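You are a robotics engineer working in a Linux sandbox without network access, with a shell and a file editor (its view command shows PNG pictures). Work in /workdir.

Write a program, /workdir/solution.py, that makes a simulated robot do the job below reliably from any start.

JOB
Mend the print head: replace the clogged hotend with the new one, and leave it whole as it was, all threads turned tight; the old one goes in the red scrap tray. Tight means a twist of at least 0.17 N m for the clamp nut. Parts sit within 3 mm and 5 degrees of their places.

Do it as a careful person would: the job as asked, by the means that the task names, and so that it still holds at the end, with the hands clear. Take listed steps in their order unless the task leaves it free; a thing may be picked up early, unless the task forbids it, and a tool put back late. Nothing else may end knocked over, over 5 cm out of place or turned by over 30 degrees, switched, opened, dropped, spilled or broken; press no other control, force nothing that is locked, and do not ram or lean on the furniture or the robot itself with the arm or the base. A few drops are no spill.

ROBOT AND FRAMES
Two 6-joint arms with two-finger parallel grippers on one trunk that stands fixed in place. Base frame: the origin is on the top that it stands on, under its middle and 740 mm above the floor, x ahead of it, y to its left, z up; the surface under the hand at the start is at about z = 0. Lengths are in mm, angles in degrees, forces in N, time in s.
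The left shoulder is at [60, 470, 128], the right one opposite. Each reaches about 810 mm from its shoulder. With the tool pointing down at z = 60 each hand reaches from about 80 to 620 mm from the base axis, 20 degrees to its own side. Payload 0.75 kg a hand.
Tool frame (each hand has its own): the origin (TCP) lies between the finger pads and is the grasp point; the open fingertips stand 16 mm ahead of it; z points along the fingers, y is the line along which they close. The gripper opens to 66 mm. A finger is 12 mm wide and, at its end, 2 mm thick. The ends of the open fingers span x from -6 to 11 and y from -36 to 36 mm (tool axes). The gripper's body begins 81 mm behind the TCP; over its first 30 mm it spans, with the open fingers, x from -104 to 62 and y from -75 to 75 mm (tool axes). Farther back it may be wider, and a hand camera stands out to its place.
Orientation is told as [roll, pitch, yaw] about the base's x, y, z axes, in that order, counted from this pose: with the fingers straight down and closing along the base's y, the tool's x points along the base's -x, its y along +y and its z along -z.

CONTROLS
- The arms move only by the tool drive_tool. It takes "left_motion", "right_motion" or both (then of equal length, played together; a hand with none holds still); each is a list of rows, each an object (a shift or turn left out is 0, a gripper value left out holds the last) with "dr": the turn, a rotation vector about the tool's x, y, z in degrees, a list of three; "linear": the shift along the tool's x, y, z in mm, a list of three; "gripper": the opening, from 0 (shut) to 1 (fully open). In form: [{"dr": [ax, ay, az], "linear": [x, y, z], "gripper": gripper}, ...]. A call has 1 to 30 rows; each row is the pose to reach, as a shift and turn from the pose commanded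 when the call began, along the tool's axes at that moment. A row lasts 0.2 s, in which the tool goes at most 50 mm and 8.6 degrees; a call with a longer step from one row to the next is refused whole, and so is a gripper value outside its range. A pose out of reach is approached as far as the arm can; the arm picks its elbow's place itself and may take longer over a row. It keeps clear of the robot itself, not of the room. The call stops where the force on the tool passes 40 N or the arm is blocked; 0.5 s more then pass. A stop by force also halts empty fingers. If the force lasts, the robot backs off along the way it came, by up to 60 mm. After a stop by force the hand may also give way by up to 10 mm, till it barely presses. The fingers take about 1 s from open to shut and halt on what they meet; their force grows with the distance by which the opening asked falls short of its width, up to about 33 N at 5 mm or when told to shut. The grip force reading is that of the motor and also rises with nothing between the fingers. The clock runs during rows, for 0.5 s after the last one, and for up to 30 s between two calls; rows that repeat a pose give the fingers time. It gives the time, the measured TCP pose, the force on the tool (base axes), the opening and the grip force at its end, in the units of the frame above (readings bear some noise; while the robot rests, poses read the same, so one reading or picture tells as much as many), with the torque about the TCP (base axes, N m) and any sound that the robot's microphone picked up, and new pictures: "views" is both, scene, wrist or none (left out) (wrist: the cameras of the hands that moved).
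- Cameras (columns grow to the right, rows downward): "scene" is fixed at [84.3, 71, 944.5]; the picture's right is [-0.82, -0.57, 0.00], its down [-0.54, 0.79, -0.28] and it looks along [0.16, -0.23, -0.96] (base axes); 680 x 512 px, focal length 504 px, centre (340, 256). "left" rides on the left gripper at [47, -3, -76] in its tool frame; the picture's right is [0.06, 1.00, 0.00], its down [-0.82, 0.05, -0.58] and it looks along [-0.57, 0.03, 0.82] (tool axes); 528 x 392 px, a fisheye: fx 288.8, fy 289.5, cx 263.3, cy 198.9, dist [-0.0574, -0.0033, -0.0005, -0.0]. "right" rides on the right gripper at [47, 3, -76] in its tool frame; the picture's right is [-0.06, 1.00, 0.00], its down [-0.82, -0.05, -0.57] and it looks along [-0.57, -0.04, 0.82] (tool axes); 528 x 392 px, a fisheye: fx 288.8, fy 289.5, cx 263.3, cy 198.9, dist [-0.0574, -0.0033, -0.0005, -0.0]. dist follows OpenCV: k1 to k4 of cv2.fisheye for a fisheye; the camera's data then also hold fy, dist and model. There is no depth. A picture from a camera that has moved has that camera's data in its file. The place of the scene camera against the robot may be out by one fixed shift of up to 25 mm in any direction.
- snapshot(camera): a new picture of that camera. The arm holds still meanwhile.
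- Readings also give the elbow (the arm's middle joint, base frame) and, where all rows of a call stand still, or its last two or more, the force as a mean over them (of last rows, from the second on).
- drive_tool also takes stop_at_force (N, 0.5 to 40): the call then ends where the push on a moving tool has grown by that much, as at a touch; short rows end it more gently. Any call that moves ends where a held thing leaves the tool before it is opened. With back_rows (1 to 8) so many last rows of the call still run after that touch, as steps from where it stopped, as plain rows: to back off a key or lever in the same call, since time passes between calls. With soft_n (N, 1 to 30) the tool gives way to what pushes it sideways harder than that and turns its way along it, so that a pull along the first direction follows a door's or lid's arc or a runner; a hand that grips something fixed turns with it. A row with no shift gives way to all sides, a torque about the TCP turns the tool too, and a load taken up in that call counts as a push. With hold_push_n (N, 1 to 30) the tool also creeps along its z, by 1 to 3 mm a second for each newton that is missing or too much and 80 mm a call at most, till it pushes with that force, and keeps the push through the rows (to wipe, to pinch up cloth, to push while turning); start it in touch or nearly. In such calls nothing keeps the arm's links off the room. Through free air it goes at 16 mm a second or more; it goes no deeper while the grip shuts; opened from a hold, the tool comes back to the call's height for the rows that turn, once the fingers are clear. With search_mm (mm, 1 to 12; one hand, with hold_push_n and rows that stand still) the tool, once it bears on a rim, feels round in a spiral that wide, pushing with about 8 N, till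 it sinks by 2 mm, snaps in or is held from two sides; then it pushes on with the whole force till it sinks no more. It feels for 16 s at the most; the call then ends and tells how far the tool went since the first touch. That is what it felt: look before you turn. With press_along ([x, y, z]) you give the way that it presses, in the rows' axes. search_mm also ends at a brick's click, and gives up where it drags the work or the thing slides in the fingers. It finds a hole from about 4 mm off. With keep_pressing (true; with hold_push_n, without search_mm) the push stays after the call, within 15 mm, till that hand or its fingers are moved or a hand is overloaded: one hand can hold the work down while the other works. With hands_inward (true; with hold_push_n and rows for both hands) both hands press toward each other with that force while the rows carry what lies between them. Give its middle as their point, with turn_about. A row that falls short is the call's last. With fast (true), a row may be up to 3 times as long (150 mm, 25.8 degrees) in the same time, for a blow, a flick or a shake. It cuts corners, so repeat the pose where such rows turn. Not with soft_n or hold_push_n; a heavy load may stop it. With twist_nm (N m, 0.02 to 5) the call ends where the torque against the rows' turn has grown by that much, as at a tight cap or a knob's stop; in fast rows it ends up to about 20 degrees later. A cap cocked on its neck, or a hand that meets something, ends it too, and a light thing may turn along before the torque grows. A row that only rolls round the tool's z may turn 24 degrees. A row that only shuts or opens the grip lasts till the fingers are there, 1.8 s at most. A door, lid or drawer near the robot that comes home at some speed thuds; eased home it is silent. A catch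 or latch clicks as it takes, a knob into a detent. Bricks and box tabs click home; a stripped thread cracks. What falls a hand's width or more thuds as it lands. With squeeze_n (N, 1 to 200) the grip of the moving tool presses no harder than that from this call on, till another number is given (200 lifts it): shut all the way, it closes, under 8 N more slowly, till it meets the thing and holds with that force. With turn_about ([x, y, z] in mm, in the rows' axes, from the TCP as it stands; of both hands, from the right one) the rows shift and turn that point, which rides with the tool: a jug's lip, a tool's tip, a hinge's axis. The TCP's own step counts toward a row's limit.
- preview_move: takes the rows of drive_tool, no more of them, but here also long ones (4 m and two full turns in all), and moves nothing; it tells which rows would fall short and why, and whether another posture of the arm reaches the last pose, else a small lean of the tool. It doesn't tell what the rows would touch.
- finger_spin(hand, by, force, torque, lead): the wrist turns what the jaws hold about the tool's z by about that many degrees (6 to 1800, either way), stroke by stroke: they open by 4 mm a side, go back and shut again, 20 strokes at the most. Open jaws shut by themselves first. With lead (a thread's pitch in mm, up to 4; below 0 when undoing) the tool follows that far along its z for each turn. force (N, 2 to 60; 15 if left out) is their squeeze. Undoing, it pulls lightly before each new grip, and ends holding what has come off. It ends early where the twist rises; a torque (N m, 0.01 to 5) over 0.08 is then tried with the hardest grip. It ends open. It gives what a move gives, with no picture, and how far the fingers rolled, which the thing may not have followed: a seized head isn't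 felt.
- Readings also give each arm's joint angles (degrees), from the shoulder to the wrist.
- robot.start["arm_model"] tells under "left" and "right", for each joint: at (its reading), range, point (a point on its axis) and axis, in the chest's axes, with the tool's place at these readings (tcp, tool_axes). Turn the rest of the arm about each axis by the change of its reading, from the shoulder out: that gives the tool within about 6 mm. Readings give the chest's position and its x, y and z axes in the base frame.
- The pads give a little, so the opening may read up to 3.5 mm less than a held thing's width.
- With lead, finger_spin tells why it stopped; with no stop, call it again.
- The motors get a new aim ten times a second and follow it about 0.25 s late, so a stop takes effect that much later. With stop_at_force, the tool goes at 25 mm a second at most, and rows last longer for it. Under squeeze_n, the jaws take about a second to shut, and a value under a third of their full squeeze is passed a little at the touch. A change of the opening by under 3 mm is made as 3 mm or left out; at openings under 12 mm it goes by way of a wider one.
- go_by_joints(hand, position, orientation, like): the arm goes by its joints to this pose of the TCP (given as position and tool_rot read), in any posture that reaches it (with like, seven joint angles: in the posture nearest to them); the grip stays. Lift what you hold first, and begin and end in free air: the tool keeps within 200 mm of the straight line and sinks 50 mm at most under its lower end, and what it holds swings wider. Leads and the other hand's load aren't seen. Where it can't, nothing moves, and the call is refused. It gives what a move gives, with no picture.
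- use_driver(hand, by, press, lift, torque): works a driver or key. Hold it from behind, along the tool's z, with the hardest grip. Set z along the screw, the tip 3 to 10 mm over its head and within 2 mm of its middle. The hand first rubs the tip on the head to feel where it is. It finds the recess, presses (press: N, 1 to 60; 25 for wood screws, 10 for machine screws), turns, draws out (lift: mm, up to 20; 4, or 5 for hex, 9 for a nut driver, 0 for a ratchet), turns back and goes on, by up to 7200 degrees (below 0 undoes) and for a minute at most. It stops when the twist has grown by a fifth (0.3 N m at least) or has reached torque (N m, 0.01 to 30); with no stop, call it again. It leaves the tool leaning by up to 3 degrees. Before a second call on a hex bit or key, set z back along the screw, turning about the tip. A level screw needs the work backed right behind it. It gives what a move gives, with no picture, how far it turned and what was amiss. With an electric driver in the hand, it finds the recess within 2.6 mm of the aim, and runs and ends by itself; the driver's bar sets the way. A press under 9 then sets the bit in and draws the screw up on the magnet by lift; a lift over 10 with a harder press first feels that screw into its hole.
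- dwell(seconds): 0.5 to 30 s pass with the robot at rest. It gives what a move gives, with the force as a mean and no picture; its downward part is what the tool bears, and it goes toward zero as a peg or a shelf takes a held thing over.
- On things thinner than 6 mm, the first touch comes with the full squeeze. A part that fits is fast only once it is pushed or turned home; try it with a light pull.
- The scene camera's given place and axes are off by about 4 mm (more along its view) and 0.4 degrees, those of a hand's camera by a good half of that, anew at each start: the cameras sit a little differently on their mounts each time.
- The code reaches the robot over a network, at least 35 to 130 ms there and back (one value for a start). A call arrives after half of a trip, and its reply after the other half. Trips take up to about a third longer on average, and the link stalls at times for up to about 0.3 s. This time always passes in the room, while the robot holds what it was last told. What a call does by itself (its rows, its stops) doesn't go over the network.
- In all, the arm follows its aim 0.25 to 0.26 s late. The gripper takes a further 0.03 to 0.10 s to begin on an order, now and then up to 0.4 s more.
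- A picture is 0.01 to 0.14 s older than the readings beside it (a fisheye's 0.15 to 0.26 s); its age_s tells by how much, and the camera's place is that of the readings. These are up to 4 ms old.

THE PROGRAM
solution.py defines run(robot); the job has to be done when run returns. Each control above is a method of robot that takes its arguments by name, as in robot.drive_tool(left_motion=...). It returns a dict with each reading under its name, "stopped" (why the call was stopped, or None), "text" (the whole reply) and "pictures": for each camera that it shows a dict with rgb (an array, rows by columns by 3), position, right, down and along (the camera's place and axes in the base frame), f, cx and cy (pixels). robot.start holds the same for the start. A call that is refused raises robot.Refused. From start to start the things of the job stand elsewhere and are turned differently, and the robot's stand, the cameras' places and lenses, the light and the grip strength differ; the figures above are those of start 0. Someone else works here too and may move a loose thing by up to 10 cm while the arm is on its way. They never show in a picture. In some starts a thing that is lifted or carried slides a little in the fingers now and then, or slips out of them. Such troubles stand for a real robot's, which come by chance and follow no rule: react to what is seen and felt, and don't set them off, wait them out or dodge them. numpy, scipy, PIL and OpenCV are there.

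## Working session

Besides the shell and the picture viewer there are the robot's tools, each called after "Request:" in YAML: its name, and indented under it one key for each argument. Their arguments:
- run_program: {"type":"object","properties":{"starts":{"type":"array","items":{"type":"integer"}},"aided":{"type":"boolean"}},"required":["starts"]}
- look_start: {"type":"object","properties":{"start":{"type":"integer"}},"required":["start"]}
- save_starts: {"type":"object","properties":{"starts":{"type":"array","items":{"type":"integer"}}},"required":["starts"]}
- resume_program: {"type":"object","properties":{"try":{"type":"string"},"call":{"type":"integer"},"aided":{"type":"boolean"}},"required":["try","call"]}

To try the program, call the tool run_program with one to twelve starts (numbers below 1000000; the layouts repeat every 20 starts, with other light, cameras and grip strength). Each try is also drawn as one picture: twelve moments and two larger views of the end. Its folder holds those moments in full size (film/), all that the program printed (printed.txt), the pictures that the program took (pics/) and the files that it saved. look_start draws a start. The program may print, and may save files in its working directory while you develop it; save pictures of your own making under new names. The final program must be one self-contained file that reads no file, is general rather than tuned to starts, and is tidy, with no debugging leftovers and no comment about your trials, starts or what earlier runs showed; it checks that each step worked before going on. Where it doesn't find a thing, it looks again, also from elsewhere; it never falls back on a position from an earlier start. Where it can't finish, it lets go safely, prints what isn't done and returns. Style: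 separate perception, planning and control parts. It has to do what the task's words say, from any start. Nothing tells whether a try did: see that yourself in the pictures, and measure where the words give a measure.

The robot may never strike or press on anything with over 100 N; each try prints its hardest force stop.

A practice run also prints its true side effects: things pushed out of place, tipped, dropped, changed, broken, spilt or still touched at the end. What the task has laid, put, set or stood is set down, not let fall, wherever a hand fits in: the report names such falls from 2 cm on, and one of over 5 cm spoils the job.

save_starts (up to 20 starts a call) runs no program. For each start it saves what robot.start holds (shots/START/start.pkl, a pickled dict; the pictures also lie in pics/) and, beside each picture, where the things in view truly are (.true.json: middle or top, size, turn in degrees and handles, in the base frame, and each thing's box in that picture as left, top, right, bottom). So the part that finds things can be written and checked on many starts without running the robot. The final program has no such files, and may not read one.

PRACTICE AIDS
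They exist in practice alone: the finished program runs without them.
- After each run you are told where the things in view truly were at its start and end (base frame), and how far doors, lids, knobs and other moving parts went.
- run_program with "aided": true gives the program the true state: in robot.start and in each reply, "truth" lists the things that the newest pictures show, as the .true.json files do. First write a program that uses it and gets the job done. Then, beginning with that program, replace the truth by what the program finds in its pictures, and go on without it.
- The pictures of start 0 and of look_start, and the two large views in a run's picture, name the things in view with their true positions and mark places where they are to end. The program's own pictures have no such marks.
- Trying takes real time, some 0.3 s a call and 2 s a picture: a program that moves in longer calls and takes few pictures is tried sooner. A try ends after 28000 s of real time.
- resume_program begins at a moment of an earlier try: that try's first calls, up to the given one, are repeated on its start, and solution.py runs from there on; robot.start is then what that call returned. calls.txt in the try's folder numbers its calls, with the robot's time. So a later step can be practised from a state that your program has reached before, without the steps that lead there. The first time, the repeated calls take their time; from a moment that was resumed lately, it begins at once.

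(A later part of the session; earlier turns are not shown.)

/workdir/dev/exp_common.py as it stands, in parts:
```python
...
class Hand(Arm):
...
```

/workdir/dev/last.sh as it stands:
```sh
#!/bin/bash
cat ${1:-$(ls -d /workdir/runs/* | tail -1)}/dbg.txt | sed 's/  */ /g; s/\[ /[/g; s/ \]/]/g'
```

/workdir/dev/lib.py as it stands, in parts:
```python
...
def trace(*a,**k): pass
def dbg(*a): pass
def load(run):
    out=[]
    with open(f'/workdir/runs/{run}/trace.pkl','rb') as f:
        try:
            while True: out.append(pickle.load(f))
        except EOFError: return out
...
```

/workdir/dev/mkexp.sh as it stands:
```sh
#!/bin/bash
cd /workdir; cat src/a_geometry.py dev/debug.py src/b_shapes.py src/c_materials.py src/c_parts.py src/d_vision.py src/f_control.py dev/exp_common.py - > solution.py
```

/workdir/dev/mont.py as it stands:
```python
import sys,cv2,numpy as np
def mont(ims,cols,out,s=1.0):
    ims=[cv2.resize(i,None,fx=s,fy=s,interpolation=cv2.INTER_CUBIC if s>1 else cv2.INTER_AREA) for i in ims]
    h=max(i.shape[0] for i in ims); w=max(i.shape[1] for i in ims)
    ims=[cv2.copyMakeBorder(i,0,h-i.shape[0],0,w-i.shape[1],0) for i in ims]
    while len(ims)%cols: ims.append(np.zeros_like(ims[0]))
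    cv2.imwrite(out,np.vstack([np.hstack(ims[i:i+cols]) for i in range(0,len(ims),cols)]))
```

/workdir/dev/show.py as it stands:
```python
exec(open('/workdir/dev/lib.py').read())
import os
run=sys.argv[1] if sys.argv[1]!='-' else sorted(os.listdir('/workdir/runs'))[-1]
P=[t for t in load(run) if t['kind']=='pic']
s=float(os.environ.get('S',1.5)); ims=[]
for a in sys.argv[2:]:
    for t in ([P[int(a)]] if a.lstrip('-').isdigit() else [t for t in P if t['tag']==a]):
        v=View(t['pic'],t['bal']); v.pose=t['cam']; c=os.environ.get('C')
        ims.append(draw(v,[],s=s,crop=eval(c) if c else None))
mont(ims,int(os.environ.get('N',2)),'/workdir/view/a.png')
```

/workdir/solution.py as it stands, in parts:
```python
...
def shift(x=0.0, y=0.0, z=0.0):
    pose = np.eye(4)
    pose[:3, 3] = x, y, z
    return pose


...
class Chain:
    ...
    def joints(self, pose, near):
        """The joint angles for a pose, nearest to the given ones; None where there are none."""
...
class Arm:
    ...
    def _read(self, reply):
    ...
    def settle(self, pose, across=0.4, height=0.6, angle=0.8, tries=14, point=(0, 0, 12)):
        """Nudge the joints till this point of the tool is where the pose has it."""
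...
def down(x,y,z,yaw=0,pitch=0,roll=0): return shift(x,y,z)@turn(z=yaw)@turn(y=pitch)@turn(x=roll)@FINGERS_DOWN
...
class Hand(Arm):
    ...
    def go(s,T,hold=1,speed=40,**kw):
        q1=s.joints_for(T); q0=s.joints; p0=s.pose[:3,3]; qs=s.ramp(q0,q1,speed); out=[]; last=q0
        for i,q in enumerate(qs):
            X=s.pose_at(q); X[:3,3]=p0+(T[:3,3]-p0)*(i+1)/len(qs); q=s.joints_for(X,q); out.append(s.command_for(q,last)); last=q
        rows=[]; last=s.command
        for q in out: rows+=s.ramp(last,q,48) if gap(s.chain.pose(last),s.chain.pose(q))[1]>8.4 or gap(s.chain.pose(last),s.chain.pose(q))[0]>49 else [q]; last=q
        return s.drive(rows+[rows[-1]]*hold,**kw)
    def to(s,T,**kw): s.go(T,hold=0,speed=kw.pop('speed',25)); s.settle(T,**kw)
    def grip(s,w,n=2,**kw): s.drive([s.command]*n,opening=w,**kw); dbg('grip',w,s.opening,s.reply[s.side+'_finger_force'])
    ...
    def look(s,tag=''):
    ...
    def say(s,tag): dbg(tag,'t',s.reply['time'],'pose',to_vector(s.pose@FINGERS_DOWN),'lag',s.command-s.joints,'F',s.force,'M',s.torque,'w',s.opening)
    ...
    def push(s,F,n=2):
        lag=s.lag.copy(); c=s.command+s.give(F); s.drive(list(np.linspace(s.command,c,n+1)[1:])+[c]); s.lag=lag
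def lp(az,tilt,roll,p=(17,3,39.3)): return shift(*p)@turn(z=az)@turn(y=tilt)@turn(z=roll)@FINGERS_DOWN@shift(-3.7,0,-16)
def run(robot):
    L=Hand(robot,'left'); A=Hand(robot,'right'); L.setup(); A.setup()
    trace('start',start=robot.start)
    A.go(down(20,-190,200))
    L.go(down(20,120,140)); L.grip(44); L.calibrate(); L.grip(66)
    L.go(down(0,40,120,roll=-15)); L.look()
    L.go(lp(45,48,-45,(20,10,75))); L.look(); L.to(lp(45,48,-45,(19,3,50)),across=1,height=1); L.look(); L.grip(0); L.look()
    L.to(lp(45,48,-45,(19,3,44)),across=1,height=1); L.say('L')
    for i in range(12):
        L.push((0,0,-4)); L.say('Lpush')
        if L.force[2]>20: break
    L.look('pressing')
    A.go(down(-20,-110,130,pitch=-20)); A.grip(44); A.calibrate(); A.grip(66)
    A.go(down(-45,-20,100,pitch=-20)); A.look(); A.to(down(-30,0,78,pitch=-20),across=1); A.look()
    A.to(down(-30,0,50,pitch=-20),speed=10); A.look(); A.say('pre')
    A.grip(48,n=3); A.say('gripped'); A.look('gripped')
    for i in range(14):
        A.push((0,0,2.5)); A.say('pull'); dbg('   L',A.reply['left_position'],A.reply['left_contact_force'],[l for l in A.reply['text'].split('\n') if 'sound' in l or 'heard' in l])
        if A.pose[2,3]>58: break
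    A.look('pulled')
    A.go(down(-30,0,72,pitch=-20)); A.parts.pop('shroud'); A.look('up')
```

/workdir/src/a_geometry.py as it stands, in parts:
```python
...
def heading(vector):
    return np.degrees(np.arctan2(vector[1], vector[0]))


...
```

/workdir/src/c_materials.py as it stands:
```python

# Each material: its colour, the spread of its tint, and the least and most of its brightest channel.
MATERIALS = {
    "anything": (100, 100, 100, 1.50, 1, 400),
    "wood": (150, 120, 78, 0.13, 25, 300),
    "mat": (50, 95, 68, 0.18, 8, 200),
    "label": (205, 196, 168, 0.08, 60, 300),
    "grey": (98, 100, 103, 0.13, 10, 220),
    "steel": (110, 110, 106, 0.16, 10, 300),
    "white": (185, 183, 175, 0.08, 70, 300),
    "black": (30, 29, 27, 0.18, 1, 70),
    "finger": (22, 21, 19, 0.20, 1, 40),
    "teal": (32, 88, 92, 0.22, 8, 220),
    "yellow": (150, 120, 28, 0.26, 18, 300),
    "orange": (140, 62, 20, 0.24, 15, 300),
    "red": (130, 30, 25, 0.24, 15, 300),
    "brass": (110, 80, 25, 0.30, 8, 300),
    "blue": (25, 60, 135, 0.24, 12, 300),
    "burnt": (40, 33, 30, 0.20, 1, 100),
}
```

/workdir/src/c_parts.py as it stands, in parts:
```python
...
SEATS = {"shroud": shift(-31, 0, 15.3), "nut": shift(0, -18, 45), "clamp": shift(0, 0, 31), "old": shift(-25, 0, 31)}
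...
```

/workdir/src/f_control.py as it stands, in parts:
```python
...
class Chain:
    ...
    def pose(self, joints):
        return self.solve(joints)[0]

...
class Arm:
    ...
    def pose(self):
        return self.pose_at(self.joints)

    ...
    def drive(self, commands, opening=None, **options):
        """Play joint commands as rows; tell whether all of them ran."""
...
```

View /workdir/view/a.png

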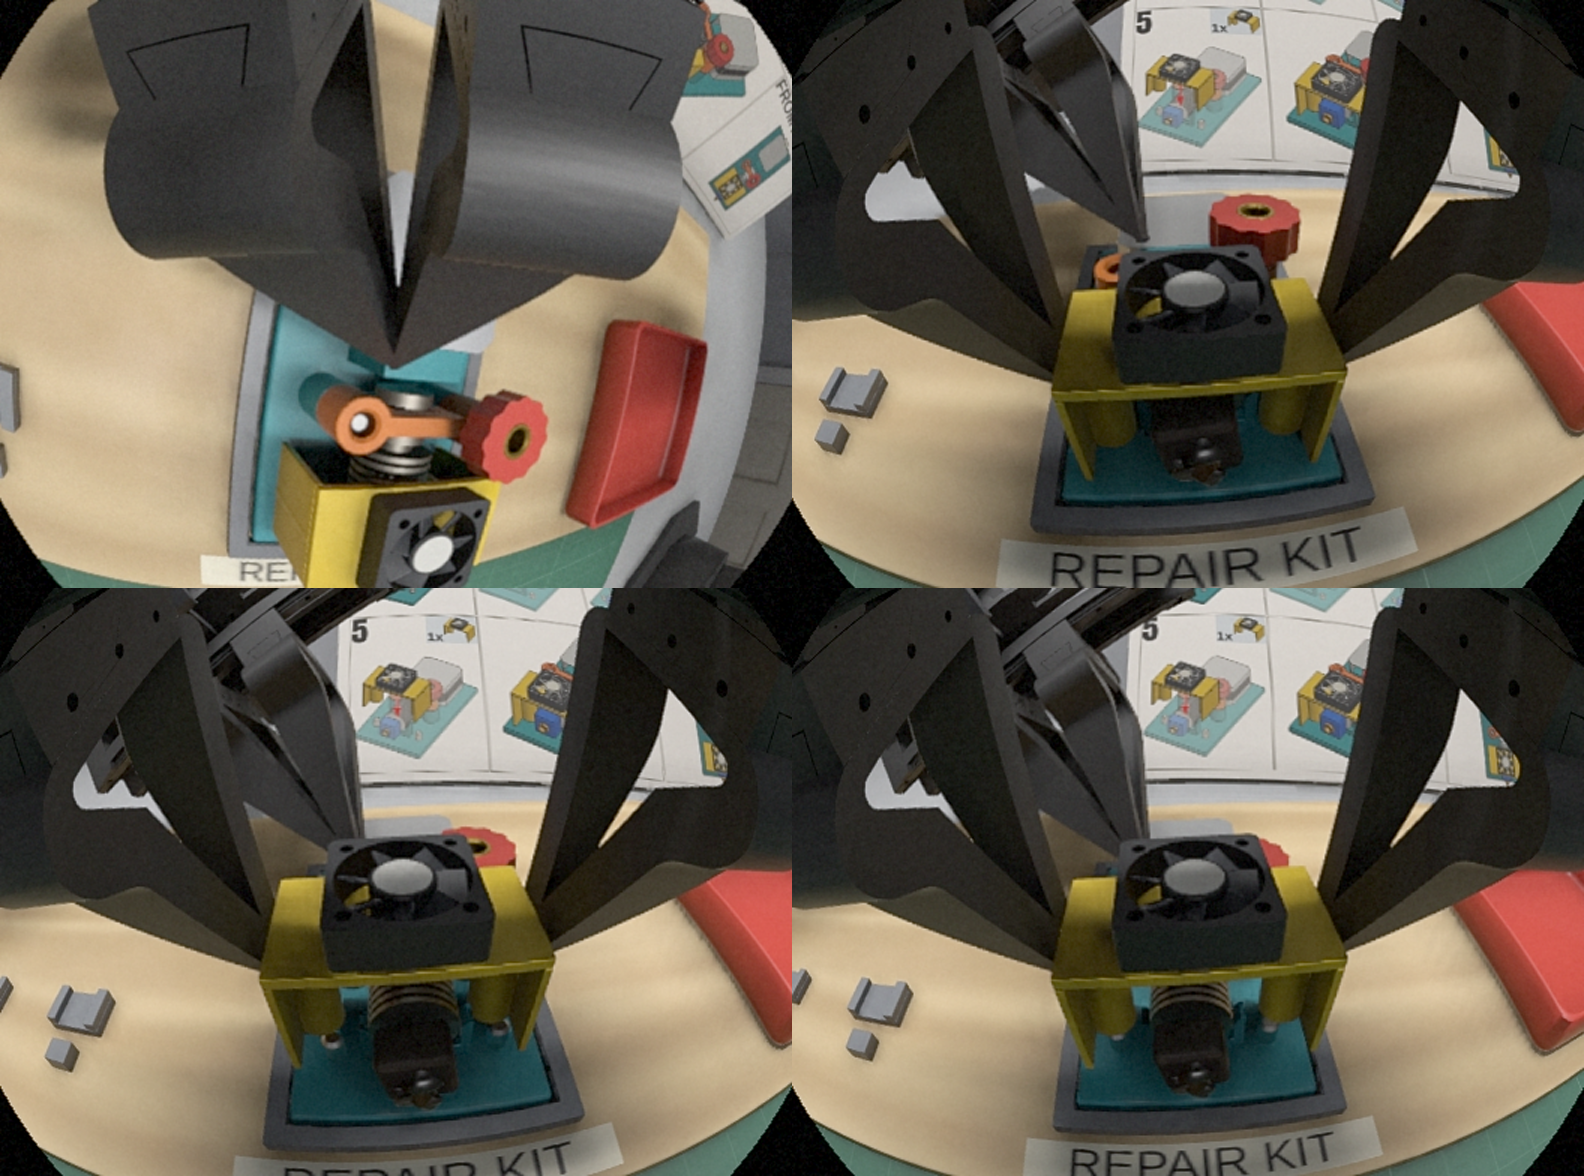

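```bash
cd /workdir && python3 - <<'EOF'
exec(open('dev/lib.py').read())
T=load('011_start0')
for t in T:
    if t['kind']=='pic' and t.get('truth'):
        print(t['side'],t['tag'],{o['name'][:12]:o.get('centre') for o in t['truth'] if o['name'] in('repair kit board','clamp nut','print head carriage')})
print([ (k,v) for t in T if t['kind']=='drive' and 'pop' in t['reply']['text'] for k,v in t['reply'].items() if 'left' not in k and 'right' not in k and k not in('text','truth')])
EOF
python3 - <<'EOF'
s=open('/workdir/solution.py').read()
body=s[s.index('def run(robot)'):]
body+='''    L.lag=np.zeros(6); L.go(lp(45,48,-45,(25,15,70)),speed=10); L.go(down(60,330,200))
    A.lag=np.zeros(6); A.go(down(-35,0,95,pitch=-20)); A.look('up2'); A.go(down(-35,-100,95,pitch=-20),speed=25); A.go(down(91,-110,95,pitch=-20),speed=25); A.to(down(91,-110,47,pitch=-20),speed=12,across=1,height=1); A.look('park')
    for i in range(8):
        A.push((0,0,-3)); A.say('set')
        if A.force[2]>3: break
    A.grip(66); A.go(down(85,-110,95,pitch=-20)); A.parts['shroud']=shift(90,-110,9.3)
    for T in (down(-15,0,85),down(-25,0,75,pitch=-25),down(-15,-10,85,yaw=80),down(-15,10,85,yaw=-80),down(-10,0,85,yaw=170)):
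        A.go(T,hold=2); A.look('open')
    A.go(down(0,-18,90)); A.grip(44); A.look('nut'); A.to(down(0,-18,78)); A.look('nut'); A.to(down(0,-18,63),speed=8); A.look('nut'); A.settle(down(0,-18,63)); A.say('pre')
    trace('state',errors=A.errors,mount=A.mount,bal=A.bal,work=A.work)
    for i in range(4):
        r=robot.finger_spin(hand='right',by=-360,force=30,torque=1.0,lead=-1.0); A._read(r); A.command=A.joints.copy(); dbg(r['text']); A.say('spin'); A.look('spin')
        if A.reply['right_finger_force']>3: break
'''
open('/tmp/body.py','w').write(body)
EOF
dev/mkexp.sh < /tmp/body.py
```

```text
left  {'clamp nut': [290.0, -73.0, 52.0], 'print head c': [297.0, -55.0, 30.0], 'repair kit b': [320.0, -55.0, 8.0]}
left  {'clamp nut': [290.0, -73.0, 52.0], 'print head c': [297.0, -55.0, 30.0], 'repair kit b': [320.0, -55.0, 8.0]}
left  {'clamp nut': [290.0, -73.0, 52.0], 'print head c': [297.0, -55.0, 30.0], 'repair kit b': [320.0, -55.0, 8.0]}
left  {'clamp nut': [293.0, -79.0, 52.0], 'print head c': [301.0, -61.0, 30.0], 'repair kit b': [322.0, -60.0, 8.0]}
left pressing {'clamp nut': [293.0, -79.0, 52.0], 'print head c': [300.0, -61.0, 30.0], 'repair kit b': [322.0, -60.0, 8.0]}
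right  {'clamp nut': [293.0, -79.0, 52.0], 'print head c': [301.0, -61.0, 30.0], 'repair kit b': [322.0, -60.0, 8.0]}
right  {'clamp nut': [293.0, -79.0, 52.0], 'print head c': [301.0, -61.0, 30.0], 'repair kit b': [322.0, -60.0, 8.0]}
right  {'clamp nut': [293.0, -79.0, 52.0], 'print head c': [301.0, -61.0, 30.0], 'repair kit b': [322.0, -60.0, 8.0]}
right gripped {'clamp nut': [293.0, -79.0, 52.0], 'print head c': [301.0, -61.0, 30.0], 'repair kit b': [322.0, -60.0, 8.0]}
right pulled {'clamp nut': [293.0, -78.0, 52.0], 'print head c': [301.0, -60.0, 30.0], 'repair kit b': [323.0, -60.0, 8.0]}
right up {'clamp nut': [293.0, -78.0, 52.0], 'print head c': [301.0, -60.0, 30.0], 'repair kit b': [323.0, -60.0, 8.0]}
[('stopped', None), ('time', 48.7), ('chest position', [-0.0, -0.0, 127.9]), ('chest axes', [[1.0, 0.0, 0.0003], [0.0, 1.0, 0.0], [-0.0003, 0.0, 1.0]]), ('heard', 'pop')]
```

Request:
run_program:
  starts: [0]
  aided: true

```text
start 0: the program ran to its end; ended at 281 s after 141 calls; force stops 0; side effects: none; picture: runs/012_start0/film.png
truly, at the start (base frame, mm): new hotend middle [177.0, 72.0, 11.0], turned -19.0 degrees; hotend clamp middle [290.0, -55.0, 38.0], turned -90.0 degrees; clamp nut middle [290.0, -73.0, 52.0], turned -90.0 degrees; fan shroud middle [259.0, -55.0, 37.0], turned -90.0 degrees; clogged hotend middle [265.0, -55.0, 31.0], turned -90.0 degrees; red scrap tray top [280.0, -245.0, 13.0], turned -90.0 degrees; print head carriage middle [297.0, -55.0, 30.0], turned -90.0 degrees; repair kit board middle [320.0, -55.0, 8.0], turned -90.0 degrees; red scrap tray middle [280.0, -245.0, 20.0], turned -90.0 degrees; print head leaflet middle [564.0, -241.0, 133.0], turned -95.0 degrees
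truly, at the end (base frame, mm): new hotend middle [177.0, 72.0, 11.0], turned -19.0 degrees; hotend clamp middle [292.0, -62.0, 38.0], turned -89.0 degrees; clamp nut middle [292.0, -80.0, 56.0], turned -106.0 degrees; fan shroud middle [377.0, -177.0, 31.0], turned -90.0 degrees; clogged hotend middle [268.0, -62.0, 31.0], turned -90.0 degrees; red scrap tray top [282.0, -252.0, 13.0], turned -90.0 degrees; print head carriage middle [300.0, -62.0, 30.0], turned -90.0 degrees; repair kit board middle [322.0, -62.0, 8.0], turned -90.0 degrees; red scrap tray middle [282.0, -252.0, 20.0], turned -90.0 degrees; yellow towel middle [375.0, 439.0, 25.0], its own corners [[405.0, 539.0, 8.0], [305.0, 458.0, 1.0], [349.0, 318.0, 3.0], [424.0, 486.0, 15.0]], 20% lying open; print head leaflet middle [564.0, -241.0, 133.0], turned -95.0 degrees
```

```bash
cd /workdir && dev/last.sh | sed -n '/look up2/,$p' | grep -v -e '^left' -e '^chest' -e elbow -e '^grip' | cut -c1-260; python3 dev/show.py - open -1
```

```text
look up2 0.39 159.09 innov [-0.45 -0.24 -0.33 0.23 0.23 -0.05] doubt [0.28 0.77 0.34 0.54 0.23 0.13] pos [-35.31 -2.37 88.36]
settled 1 [-0.9 -0.21 0.11 0.08 0.01 0.23]
look park 0.29 32.72 innov [-0.76 0.68 0.65 -0.59 0.01 0.1] doubt [0.89 1.09 0.81 0.37 0.66 0.52] pos [91.1 -110.51 46.98]
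set t 72.00 pose [90.02 -110.74 44.95 -0.64 -19.8 -0.12] lag [0.07 0.26 0.17 0.29 0.14 -0.34] F [-0.3 -0.3 0.9] M [0.05 0.01 0.] w 55.40
set t 73.20 pose [87.87 -111.27 42.3 -0.74 -19.1 -0.24] lag [0.1 0.33 0.26 -0.21 0.08 -0.01] F [1. -0.2 0.8] M [-0.03 0.02 0.] w 55.40
set t 74.40 pose [87.77 -111.37 42. -0.75 -19.1 -0.34] lag [0.09 0.57 0.44 0.02 0.15 -0.15] F [0.1 0.5 3.8] M [0.03 -0.03 0.] w 55.40
look open 0.52 270.39 innov [0.91 0.33 0.39 1.39 0.62 -0.09] doubt [0.24 0.38 0.2 0.28 0.18 0.1] pos [-14.84 0.52 85.99]
look open 0.54 173.03 innov [-0.57 1.26 -0.77 -0.01 -0.08 0.05] doubt [0.19 0.43 0.2 0.34 0.15 0.13] pos [-24.53 0.79 73.3]
look open 0.47 216.29 innov [0.62 -0.47 0.78 0.23 0.91 -0.1] doubt [0.16 0.3 0.23 0.19 0.1 0.11] pos [-16.51 -9.43 86.78]
look open 0.44 211.50 innov [1.29 -0.27 -0.01 0.31 -0.22 0.12] doubt [0.19 0.27 0.21 0.18 0.13 0.11] pos [-13.87 7.47 85.7]
look open 0.50 173.83 innov [0.36 0.47 -0.32 -0.12 0.67 0.08] doubt [0.21 0.31 0.28 0.24 0.18 0.13] pos [-10.5 1.4 80.98]
look nut 0.50 130.30 innov [0.25 -0.29 -0.01 0.25 0.53 -0.09] doubt [0.33 0.55 0.37 0.4 0.21 0.17] pos [1.37 -18.8 90.08]
NOT settled [0.11 -0.49 0.58 -0.14 -0.08 -0.3]
look nut 0.50 144.26 innov [-0.2 -0.15 0.13 0.19 0.39 -0.05] doubt [0.27 0.44 0.27 0.37 0.19 0.14] pos [-0.19 -17.4 77.54]
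NOT settled [0.67 -0.26 1.12 0.21 -0.03 -0.16]
look nut 0.51 141.25 innov [0.26 0.47 0.19 0.36 0.37 0.07] doubt [0.23 0.34 0.25 0.36 0.18 0.14] pos [-0.54 -17.82 62.03]
NOT settled [0.04 -0.34 0.79 0.19 -0.03 -0.18]
pre t 143.10 pose [-0.11 -18.63 62.27 -0.48 0.14 0.18] lag [0.01 -1.19 0.19 0.2 -0.19 0.06] F [0.4 1. -1.3] M [0.06 -0.04 0.] w 43.90
time: 174.9
right_position: [293.8, -86.3, 66.2]
right_tool_rot: [2.3, -2.3, -176.4]
right_contact_force: [-0.6, -2.0, 0.3]
right_mean force: [-0.9, -1.33, -0.18]
right_wrist_torque: [0.02, -0.04, 0.01]
right_gripper_width: 56.5
right_finger_force: 0.0
right_joint angles: [58.4, 25.0, 0.0, 86.3, 0.5, 71.9, -125.5]
fingers rolled: -360.0
strokes: 3
spin t 174.90 pose [-3.18 -17.88 64.76 -0.08 -1.72 -172.5] lag [0. 0. 0. 0. 0. 0.] F [-0.6 -2. 0.3] M [0.02 -0.04 0.01] w 56.50
look spin 0.47 158.54 innov [0.08 -0.21 -0.32 -0.67 0.85 -0.07] doubt [0.14 0.23 0.26 0.24 0.15 0.14] pos [-3.28 -18.08 64.45]
time: 214.7
right_position: [292.9, -86.5, 66.2]
right_tool_rot: [3.3, -2.6, -178.4]
right_contact_force: [-1.0, -2.6, -0.6]
right_mean force: [-1.27, -2.04, -0.83]
right_wrist_torque: [0.07, -0.07, -0.01]
right_gripper_width: 55.5
right_finger_force: 0.1
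right_joint angles: [58.6, 25.6, 0.0, 85.4, 0.3, 73.2, -123.3]
fingers rolled: -360.0
strokes: 3
spin t 214.70 pose [-4.19 -18.28 64.32 -1.13 -2.93 -174.58] lag [0. 0. 0. 0. 0. 0.] F [-1. -2.6 -0.6] M [0.07 -0.07 -0.01] w 55.50
look spin 0.48 164.73 innov [-1.19 0.37 -0.05 -0.42 0.39 -0.06] doubt [0.14 0.23 0.25 0.24 0.15 0.14] pos [-3.34 -18.05 64.34]
time: 247.3
right_position: [295.7, -86.4, 67.5]
right_tool_rot: [3.7, -2.6, 179.4]
right_contact_force: [-0.2, 0.0, -0.5]
right_mean force: [-0.5, 0.07, -0.45]
right_wrist_torque: [0.04, -0.01, 0.0]
right_gripper_width: 35.9
right_finger_force: 0.0
right_joint angles: [58.3, 25.9, 0.0, 84.6, 0.2, 73.9, -121.3]
fingers rolled: -360.0
strokes: 3
spin t 247.30 pose [-0.51 -17.96 65.59 -1.34 -3.22 -176.84] lag [0. 0. 0. 0. 0. 0.] F [-0.2 0. -0.5] M [0.04 -0.01 0.] w 35.90
look spin 0.48 160.73 innov [-0.94 0.61 0.37 0.7 0.22 0.15] doubt [0.16 0.23 0.25 0.25 0.17 0.14] pos [0.08 -17.67 65.84]
time: 280.7
right_position: [295.5, -86.2, 69.4]
right_tool_rot: [3.8, -2.8, 178.7]
right_contact_force: [-0.7, -0.2, 0.2]
right_mean force: [-0.37, -0.11, -0.21]
right_wrist_torque: [0.0, -0.02, 0.0]
right_gripper_width: 34.9
right_finger_force: 0.1
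right_joint angles: [58.3, 26.0, 0.0, 84.2, 0.5, 74.5, -120.7]
fingers rolled: -360.0
strokes: 3
spin t 280.70 pose [-0.11 -17.49 67.71 -1.63 -3.39 -177.51] lag [0. 0. 0. 0. 0. 0.] F [-0.7 -0.2 0.2] M [0. -0.02 0.] w 34.90
look spin 0.48 162.88 innov [0.15 0.57 -0.21 0.48 0.26 0.05] doubt [0.16 0.24 0.26 0.25 0.17 0.15] pos [-0.26 -17.28 67.59]
```

View /workdir/view/a.png

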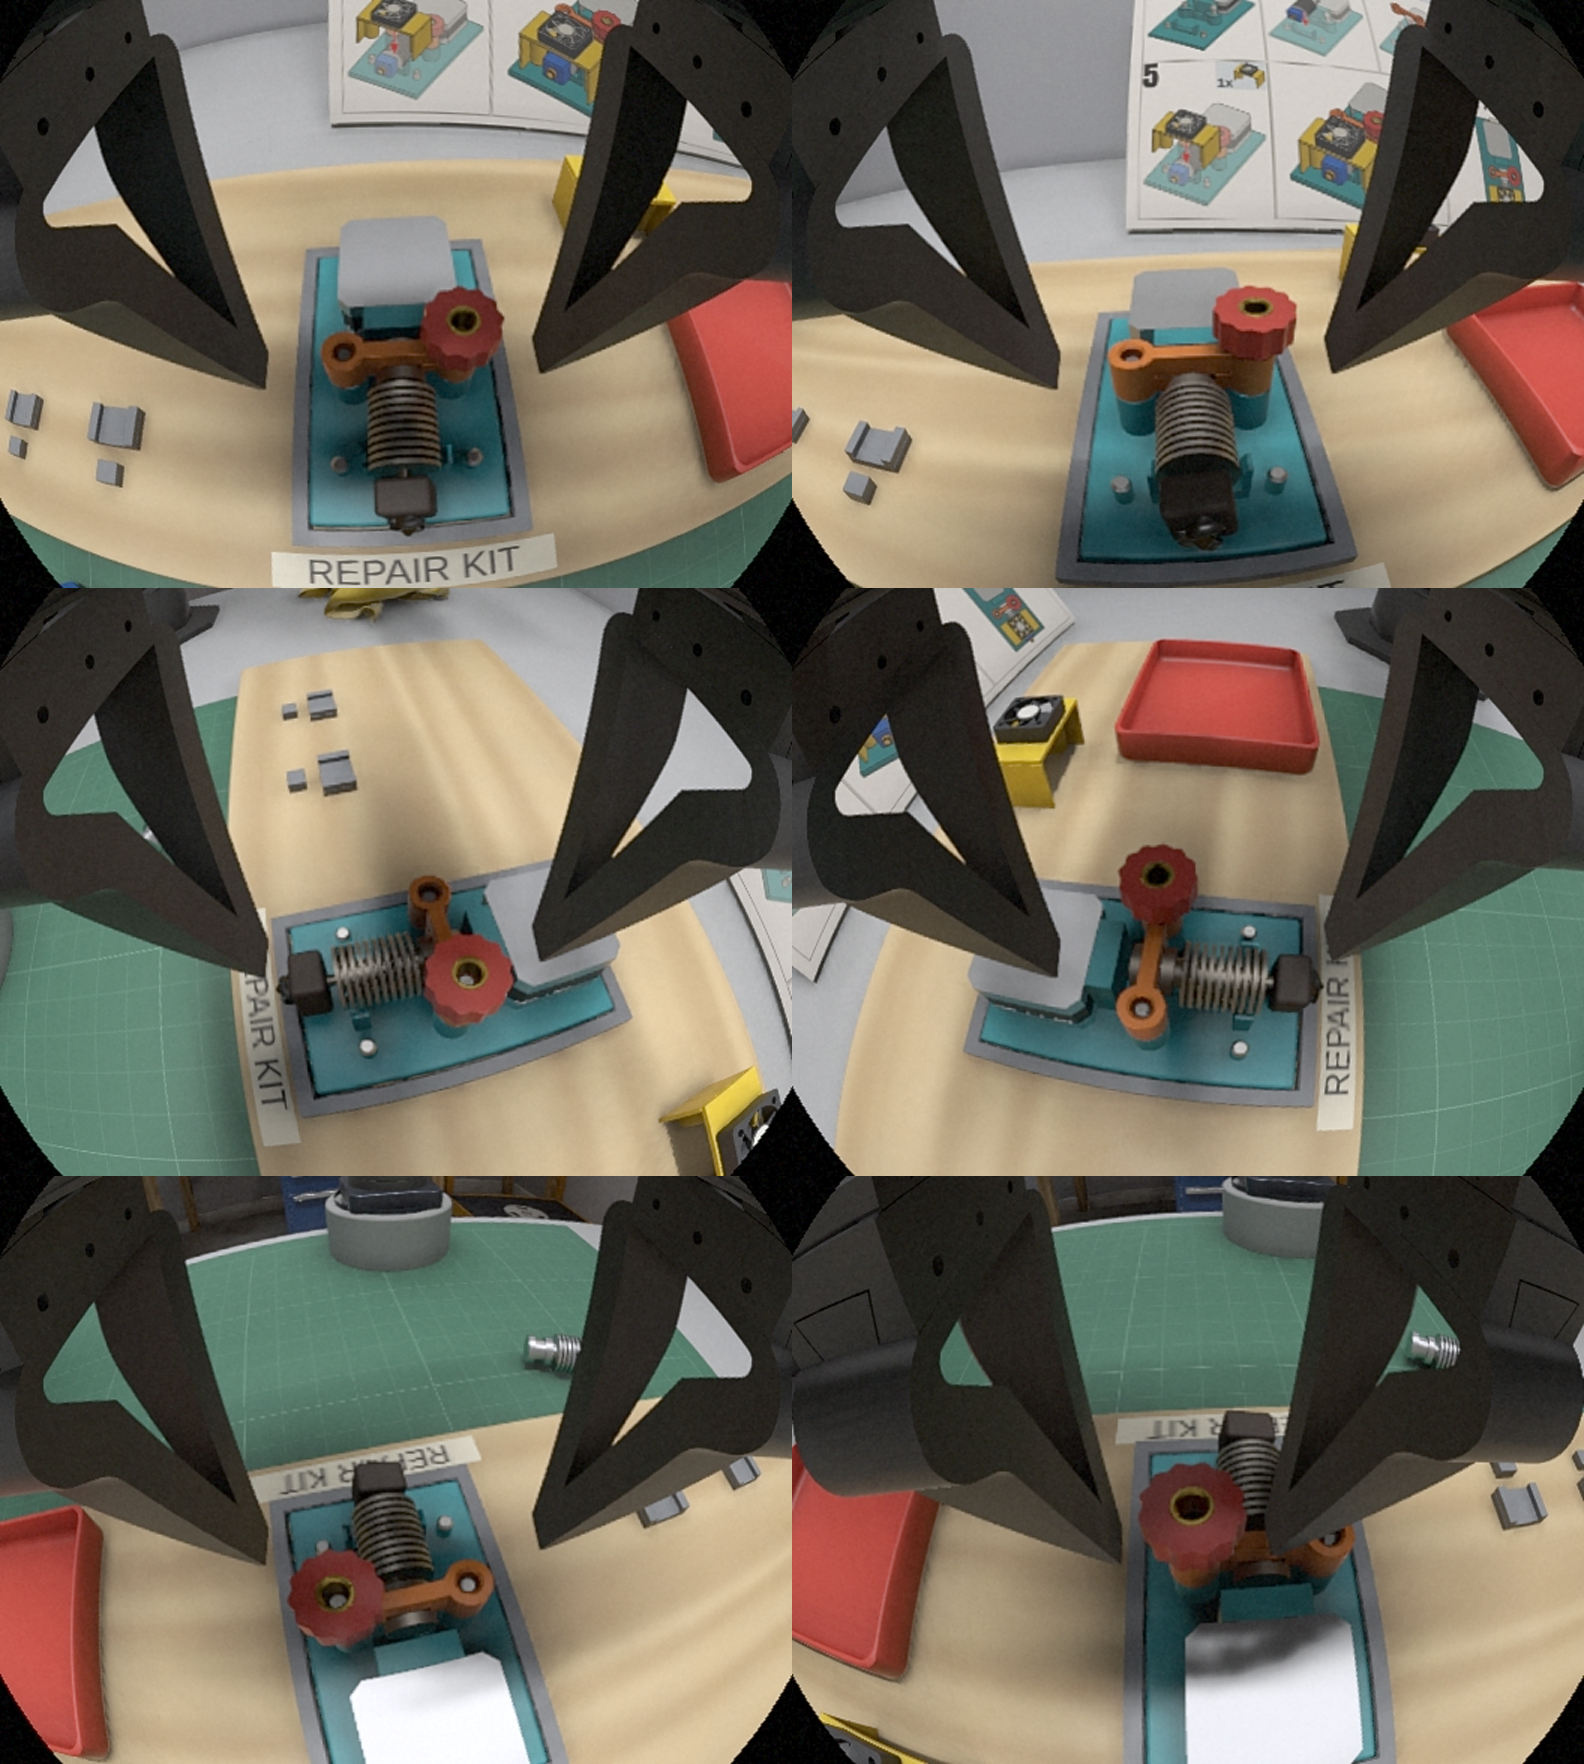

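```bash
cd /workdir && cat > dev/tr.py <<'EOF'
exec(open('/workdir/dev/lib.py').read())
import os
run=sys.argv[1] if sys.argv[1]!='-' else sorted(os.listdir('/workdir/runs'))[-1]
last=None
for i,t in enumerate([t for t in load(run) if t['kind']=='pic']):
    if t.get('truth'):
        s=' '.join(f"{o['name'].split()[-1]} {[int(x) for x in o['centre']]} y{o['yaw']:.0f} t{o['tilt']}" for o in t['truth'] if 'centre' in o and any(k in o['name'] for k in sys.argv[2:]))
        if s!=last: print(i,t['side'],t['tag'],s)
        last=s
EOF
python3 dev/tr.py - nut board; tail -14 runs/012_start0/calls.txt | cut -c1-200
```

```text
1 left  nut [290, -73, 52] y-90 t0 board [320, -55, 8] y-90 t0
4 left  nut [293, -80, 52] y-90 t0 board [323, -62, 8] y-90 t0
11 right pulled nut [294, -79, 52] y-90 t0 board [324, -61, 8] y-90 t0
23 right spin nut [294, -79, 53] y-91 t0 board [323, -62, 8] y-90 t0
24 right spin nut [292, -79, 54] y-94 t0 board [322, -62, 8] y-90 t0
25 right spin nut [292, -80, 55] y-102 t0 board [322, -61, 8] y-90 t0
26 right spin nut [292, -80, 56] y-106 t0 board [322, -62, 8] y-90 t0
128 138.9 s drive_tool
129 139.7 s drive_tool
130 140.6 s drive_tool
131 141.4 s drive_tool
132 142.2 s drive_tool
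133 143.1 s drive_tool
134 174.9 s finger_spin
135 175.1 s snapshot
136 214.7 s finger_spin
137 214.8 s snapshot
138 247.3 s finger_spin
139 247.4 s snapshot
140 280.7 s finger_spin
141 280.8 s snapshot
```

```bash
cd /workdir && cat >> dev/exp_common.py <<'EOF'
def resume(robot,run,side='right'):
    T=[]
    with open(f'/workdir/runs/{run}/trace.pkl','rb') as f:
        try:
            while True: T.append(pickle.load(f))
        except EOFError: pass
    st=[t for t in T if t['kind']=='state'][-1]
    if 'arm_model' not in robot.start: robot.start['arm_model']=[t for t in T if t['kind']=='start'][0]['start']['arm_model']
    A=Hand(robot,side); A.errors,A.mount,A.bal,A.work=st['errors'],st['mount'],st['bal'],st['work']; A.first=False; A.parts=dict(st.get('parts',{}))
    A.error_spread=st.get('spread',np.diag(np.square([.2,.2,.2,.4,.4,.4,2,2,.3])))
    trace('start',start=robot.start)
    return A
def save(A): trace('state',errors=A.errors,mount=A.mount,bal=A.bal,work=A.work,parts=A.parts,spread=A.error_spread)
def roll(A,j6,step=22,hold=1,rise=0,**kw):
    c=A.command.copy(); n=int(abs(j6-c[5])/step)+1; lag=A.lag.copy(); e=A.chain.joints(shift(z=rise)@A.chain.pose(c),c); e[5]=j6
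    rows=list(np.linspace(c,e,n+1)[1:]); k=int(170/step)
    for i in range(0,n,k):
        ok=A.drive(rows[i:i+k]+([e]*hold if i+k>=n else []),**kw)
        if not ok: break
    A.lag=lag; return ok
def yaw_of(T): return heading(-T[:3,0])
EOF
dev/mkexp.sh <<'EOF'
def run(robot):
    A=resume(robot,'012_start0'); A.parts={k:SEATS[k] for k in ('clamp','old')}; A.parts['nut']=shift(0,-18,49)
    z=67
    for k in range(4):
        A.grip(36,n=1); roll(A,160); A.look('back'); A.settle(down(0,-18,z,yaw=yaw_of(A.pose)),tries=5); A.say('pre')
        A.grip(15,n=2); A.say('shut'); z0=A.pose[2,3]; c=A.command.copy()
        for i in range(3):
            A.push((0,0,2.5)); A.say('pull')
            if A.pose[2,3]>z0+2.5 or A.force[2]<-2.5: break
        A.look('pulled')
        A.drive([c]*2)
        roll(A,-160); A.say('rolled'); A.look('rolled'); z+=.9
    save(A)
EOF
```

```text
(no output)
```

Request:
resume_program:
  try: "012_start0"
  call: 141
  aided: true

```text
start 0: the program crashed; ended at 282 s after 2 calls; force stops 0; side effects: none; picture: runs/013_start0/film.png
truly, at the start (base frame, mm): new hotend middle [177.0, 72.0, 11.0], turned -19.0 degrees; hotend clamp middle [290.0, -55.0, 38.0], turned -90.0 degrees; clamp nut middle [290.0, -73.0, 52.0], turned -90.0 degrees; fan shroud middle [259.0, -55.0, 37.0], turned -90.0 degrees; clogged hotend middle [265.0, -55.0, 31.0], turned -90.0 degrees; red scrap tray top [280.0, -245.0, 13.0], turned -90.0 degrees; print head carriage middle [297.0, -55.0, 30.0], turned -90.0 degrees; repair kit board middle [320.0, -55.0, 8.0], turned -90.0 degrees; red scrap tray middle [280.0, -245.0, 20.0], turned -90.0 degrees; print head leaflet middle [564.0, -241.0, 133.0], turned -95.0 degrees
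truly, at the end (base frame, mm): new hotend middle [177.0, 72.0, 11.0], turned -19.0 degrees; hotend clamp middle [292.0, -62.0, 38.0], turned -89.0 degrees; clamp nut middle [292.0, -80.0, 56.0], turned -106.0 degrees; fan shroud middle [377.0, -177.0, 31.0], turned -90.0 degrees; clogged hotend middle [268.0, -62.0, 31.0], turned -90.0 degrees; red scrap tray top [282.0, -252.0, 13.0], turned -90.0 degrees; print head carriage middle [300.0, -62.0, 30.0], turned -90.0 degrees; repair kit board middle [322.0, -62.0, 8.0], turned -90.0 degrees; red scrap tray middle [282.0, -252.0, 20.0], turned -90.0 degrees; yellow towel middle [375.0, 439.0, 25.0], its own corners [[405.0, 539.0, 8.0], [305.0, 458.0, 1.0], [349.0, 318.0, 3.0], [424.0, 486.0, 15.0]], 20% lying open; print head leaflet middle [564.0, -241.0, 133.0], turned -95.0 degrees
Traceback (most recent call last):
  File "solution.py", line 703, in run
    A.grip(36,n=1); roll(A,160); A.look('back'); A.settle(down(0,-18,z,yaw=yaw_of(A.pose)),tries=5); A.say('pre')
                    ~~~~^^^^^^^
  File "solution.py", line 695, in roll
    ok=A.drive(rows[i:i+k]+([e]*hold if i+k>=n else []),**kw)
  File "solution.py", line 579, in drive
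    self._read(self.robot.drive_tool(**{self.side + "_motion": rows}, **options))
               ~~~~~~~~~~~~~~~~~~~~~^^^^^^^^^^^^^^^^^^^^^^^^^^^^^^^^^^^^^^^^^^^^
Refused: row 1 steps farther than a row can; nothing moved
```

```bash
cd /workdir && dev/last.sh | cut -c1-200;  python3 dev/tr.py - nut carriage
```

```text
grip 36 34.90 0.10
```

```bash
cd /workdir && sed -i 's/if i+k>=n else \[\]),\*\*kw)/if i+k>=n else []),**(dict(fast=True) if step>8.5 else {}),**kw)/' dev/exp_common.py && sed -n '/^def run/,$p' solution.py > /tmp/body.py && dev/mkexp.sh < /tmp/body.py
```

```text
(no output)
```

Request:
resume_program:
  try: "012_start0"
  call: 141
  aided: true

```text
start 0: the program crashed; ended at 282 s after 2 calls; force stops 0; side effects: none; picture: runs/014_start0/film.png
truly, at the start (base frame, mm): new hotend middle [177.0, 72.0, 11.0], turned -19.0 degrees; hotend clamp middle [290.0, -55.0, 38.0], turned -90.0 degrees; clamp nut middle [290.0, -73.0, 52.0], turned -90.0 degrees; fan shroud middle [259.0, -55.0, 37.0], turned -90.0 degrees; clogged hotend middle [265.0, -55.0, 31.0], turned -90.0 degrees; red scrap tray top [280.0, -245.0, 13.0], turned -90.0 degrees; print head carriage middle [297.0, -55.0, 30.0], turned -90.0 degrees; repair kit board middle [320.0, -55.0, 8.0], turned -90.0 degrees; red scrap tray middle [280.0, -245.0, 20.0], turned -90.0 degrees; print head leaflet middle [564.0, -241.0, 133.0], turned -95.0 degrees
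truly, at the end (base frame, mm): new hotend middle [177.0, 72.0, 11.0], turned -19.0 degrees; hotend clamp middle [292.0, -62.0, 38.0], turned -89.0 degrees; clamp nut middle [292.0, -80.0, 56.0], turned -106.0 degrees; fan shroud middle [377.0, -177.0, 31.0], turned -90.0 degrees; clogged hotend middle [268.0, -62.0, 31.0], turned -90.0 degrees; red scrap tray top [282.0, -252.0, 13.0], turned -90.0 degrees; print head carriage middle [300.0, -62.0, 30.0], turned -90.0 degrees; repair kit board middle [322.0, -62.0, 8.0], turned -90.0 degrees; red scrap tray middle [282.0, -252.0, 20.0], turned -90.0 degrees; yellow towel middle [375.0, 439.0, 25.0], its own corners [[405.0, 539.0, 8.0], [305.0, 458.0, 1.0], [349.0, 318.0, 3.0], [424.0, 486.0, 15.0]], 20% lying open; print head leaflet middle [564.0, -241.0, 133.0], turned -95.0 degrees
Traceback (most recent call last):
  File "solution.py", line 703, in run
    A.grip(36,n=1); roll(A,160); A.look('back'); A.settle(down(0,-18,z,yaw=yaw_of(A.pose)),tries=5); A.say('pre')
                    ~~~~^^^^^^^
  File "solution.py", line 695, in roll
    ok=A.drive(rows[i:i+k]+([e]*hold if i+k>=n else []),**(dict(fast=True) if step>8.5 else {}),**kw)
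  File "solution.py", line 579, in drive
    self._read(self.robot.drive_tool(**{self.side + "_motion": rows}, **options))
               ~~~~~~~~~~~~~~~~~~~~~^^^^^^^^^^^^^^^^^^^^^^^^^^^^^^^^^^^^^^^^^^^^
Refused: row 1 steps farther than a row can; nothing moved
```

```bash
cd /workdir && dev/last.sh | grep -v -e '^grip' -e '^look'| cut -c1-200;  python3 dev/tr.py - nut carriage
```

```text
(no output)
```

```bash
cd /workdir && sed -i 's/A.chain.pose(c),c); e\[5\]=j6/A.chain.pose(c),c).copy(); e[5]=j6/' dev/exp_common.py && dev/mkexp.sh < /tmp/body.py
```

```text
(no output)
```

Request:
resume_program:
  try: "012_start0"
  call: 141
  aided: true

```text
start 0: the program ran to its end; ended at 360 s after 69 calls; force stops 0; side effects: printhead nut is still touched; picture: runs/015_start0/film.png
truly, at the start (base frame, mm): new hotend middle [177.0, 72.0, 11.0], turned -19.0 degrees; hotend clamp middle [290.0, -55.0, 38.0], turned -90.0 degrees; clamp nut middle [290.0, -73.0, 52.0], turned -90.0 degrees; fan shroud middle [259.0, -55.0, 37.0], turned -90.0 degrees; clogged hotend middle [265.0, -55.0, 31.0], turned -90.0 degrees; red scrap tray top [280.0, -245.0, 13.0], turned -90.0 degrees; print head carriage middle [297.0, -55.0, 30.0], turned -90.0 degrees; repair kit board middle [320.0, -55.0, 8.0], turned -90.0 degrees; red scrap tray middle [280.0, -245.0, 20.0], turned -90.0 degrees; print head leaflet middle [564.0, -241.0, 133.0], turned -95.0 degrees
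truly, at the end (base frame, mm): new hotend middle [177.0, 72.0, 11.0], turned -19.0 degrees; hotend clamp middle [293.0, -60.0, 38.0], turned -89.0 degrees; clamp nut middle [293.0, -77.0, 62.0], turned 94.0 degrees; fan shroud middle [377.0, -177.0, 31.0], turned -90.0 degrees; clogged hotend middle [268.0, -60.0, 31.0], turned -90.0 degrees; red scrap tray top [282.0, -251.0, 13.0], turned -90.0 degrees; print head carriage middle [300.0, -61.0, 30.0], turned -90.0 degrees; repair kit board middle [322.0, -61.0, 8.0], turned -90.0 degrees; red scrap tray middle [282.0, -251.0, 20.0], turned -90.0 degrees; yellow towel middle [375.0, 439.0, 25.0], its own corners [[405.0, 539.0, 8.0], [305.0, 458.0, 1.0], [349.0, 318.0, 3.0], [424.0, 486.0, 15.0]], 20% lying open; print head leaflet middle [564.0, -241.0, 133.0], turned -95.0 degrees
```

```bash
cd /workdir && dev/last.sh | grep -v -e '^grip' -e '^look'| cut -c1-200;  python3 dev/tr.py - nut carriage
```

```text
NOT settled [-0.74 0.25 -0.92 -0.26 0.12 -0.18]
pre t 290.20 pose [0.41 -18.12 67.92 0.32 0.29 -97.73] lag [0.17 0.33 -0.06 -0.17 0.39 -0.12] F [0. 0. 0.7] M [0.06 -0.07 0.03] w 34.90
shut t 292.30 pose [-0.16 -19.33 67.67 -0.11 0.09 -97.74] lag [0.16 0.3 -0.06 -0.12 0.01 -0.15] F [0.9 -0.2 1.3] M [-0.11 0.05 -0.02] w 22.30
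pull t 293.50 pose [-0.17 -19.13 67.67 -0.11 0.1 -97.84] lag [0.15 0.04 -0.18 -0.1 0. -0.27] F [-1. -0.9 0.4] M [-0.11 0.12 0.] w 22.30
pull t 294.80 pose [-0.17 -19.12 67.68 -0.04 0.01 -97.84] lag [0.11 -0.16 -0.39 0.02 0.06 -0.34] F [-0.4 -1.8 0.] M [0.06 -0.03 -0.01] w 22.30
pull t 296.00 pose [-0.17 -18.83 67.68 -0.02 0.16 -97.74] lag [0.15 -0.39 -0.54 -0.09 0.11 -0.16] F [0.2 0.9 -1.6] M [-0.12 0.08 -0.02] w 22.30
rolled t 302.20 pose [-0.81 -19.13 67.82 0.05 0.04 -139.33] lag [-0.03 0.29 0.06 0.08 -0.09 -0.66] F [-1. -1.3 7.1] M [-0.11 -0.09 -0.04] w 22.30
settled 4 [0.3 -0.09 -0.29 0.37 -0.01 0.11]
pre t 312.00 pose [-0.29 -17.83 68.19 -0.28 -0.31 -98.71] lag [-0.11 0.07 -0.5 -0.05 0.58 0.08] F [-1.5 -1.6 -0.7] M [0.07 -0.03 -0.01] w 36.30
shut t 313.70 pose [-0.28 -18.33 68.67 -0.46 -0.44 -98.92] lag [-0.1 0.07 -0.39 0.01 0.29 -0.14] F [0.3 0.3 0.6] M [-0.08 0.08 0.04] w 22.60
pull t 314.90 pose [-0.38 -18.44 68.67 -0.46 -0.44 -99.02] lag [-0.1 -0.13 -0.61 0.02 0.32 -0.24] F [-1.6 -1.5 -2.5] M [0.13 -0.05 0.01] w 22.60
pull t 316.10 pose [-0.08 -18.13 69.07 -0.46 -0.44 -99.02] lag [-0.09 -0.41 -0.62 0.03 0.22 -0.23] F [0. 1.5 -3.3] M [-0.16 0.03 -0.02] w 22.60
rolled t 322.40 pose [0.41 -18.7 69.47 -0.26 -0.63 -138.94] lag [-0.04 0.15 -0.37 0.07 0.21 -0.55] F [-2.3 -1.2 1.3] M [-0.07 -0.22 -0.04] w 22.60
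settled 0 [-0.18 0.13 -0.48 0.46 -0.05 -0.]
pre t 328.60 pose [0.19 -18.03 69.28 -0.39 -0.36 -98.37] lag [-0.07 0.07 -0.3 0. 0.28 -0.] F [0.3 -1. -1.2] M [0.08 -0.04 0.] w 35.50
shut t 330.00 pose [0.1 -18.24 69.26 -0.55 -0.34 -98.37] lag [-0.04 0.03 -0.24 -0.06 0.13 0.04] F [-1.9 -2.2 0.] M [0.09 -0.07 -0.01] w 22.90
pull t 331.20 pose [0.1 -18.24 69.26 -0.55 -0.34 -98.37] lag [-0.04 -0.2 -0.41 -0.05 0.14 0.04] F [-1.3 -1.9 -0.8] M [0.07 -0.02 -0.02] w 22.90
pull t 332.50 pose [0.19 -18.33 69.27 -0.48 -0.43 -98.27] lag [-0.07 -0.4 -0.62 0.07 0.2 0.08] F [-0.1 -1.1 -1.6] M [-0.07 0.04 0.04] w 22.90
pull t 333.70 pose [0.19 -18.23 69.37 -0.48 -0.43 -98.27] lag [-0.08 -0.63 -0.75 0.08 0.19 0.07] F [-0.1 0.4 -2.2] M [-0.13 0.09 -0.06] w 22.90
rolled t 340.00 pose [0.58 -18.05 69.72 -0.33 -0.4 -138.54] lag [0.01 0.07 -0.22 -0.1 0.21 -0.05] F [0.6 0.2 1.3] M [-0.08 -0.01 0.04] w 22.90
settled 2 [-0.06 0.05 0.1 0.44 0.05 0.]
pre t 348.30 pose [0.05 -17.96 69.6 -0.28 -0.42 -98.52] lag [-0.04 -0.54 -0.43 0.08 0.05 -0.06] F [-0.9 -1.3 -0.9] M [0.01 -0.01 0.02] w 35.90
shut t 349.50 pose [0.05 -17.96 69.7 -0.28 -0.42 -98.52] lag [-0.04 -0.53 -0.43 0.08 0.03 -0.06] F [-0.5 0.5 0.8] M [-0.08 0.04 -0.01] w 22.90
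pull t 350.70 pose [0.45 -17.56 70.21 -0.19 -0.35 -98.52] lag [-0.01 -0.76 -0.48 0.05 0.03 -0.02] F [0.3 1.5 0.1] M [-0.07 0.07 -0.01] w 22.90
pull t 351.90 pose [0.25 -17.45 71.01 -0.19 -0.35 -98.52] lag [-0.03 -0.93 -0.59 0.07 -0.09 -0.05] F [-2.1 -3.2 -1.5] M [0.05 0.02 -0.01] w 22.90
pull t 353.40 pose [0.75 -16.76 72.66 0.17 -0.08 -98.52] lag [0.03 -0.97 -0.74 -0.06 0.08 0.06] F [-0.9 -1.5 -2.] M [-0.06 0.04 0.] w 22.90
rolled t 359.60 pose [0.17 -16.74 73.2 0.31 0.05 -138.97] lag [-0.06 -0.18 -0.23 -0.01 0.06 -0.5] F [-0.5 0.6 -0.7] M [-0.06 0.03 -0.03] w 22.90
0 right back nut [292, -80, 56] y-106 t0 carriage [300, -62, 30] y-90 t0
1 right pulled nut [292, -79, 56] y-105 t0 carriage [300, -61, 30] y-90 t0
2 right rolled nut [292, -80, 57] y-146 t0 carriage [300, -62, 30] y-89 t0
4 right pulled nut [292, -79, 57] y-147 t0 carriage [299, -61, 31] y-90 t0
5 right rolled nut [292, -80, 58] y174 t0 carriage [300, -62, 30] y-90 t0
8 right rolled nut [292, -79, 58] y134 t1 carriage [300, -61, 30] y-90 t0
9 right back nut [292, -79, 58] y134 t0 carriage [300, -61, 30] y-90 t0
10 right pulled nut [293, -78, 61] y134 t0 carriage [300, -61, 30] y-90 t0
11 right rolled nut [293, -77, 62] y94 t1 carriage [300, -61, 30] y-90 t0
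```

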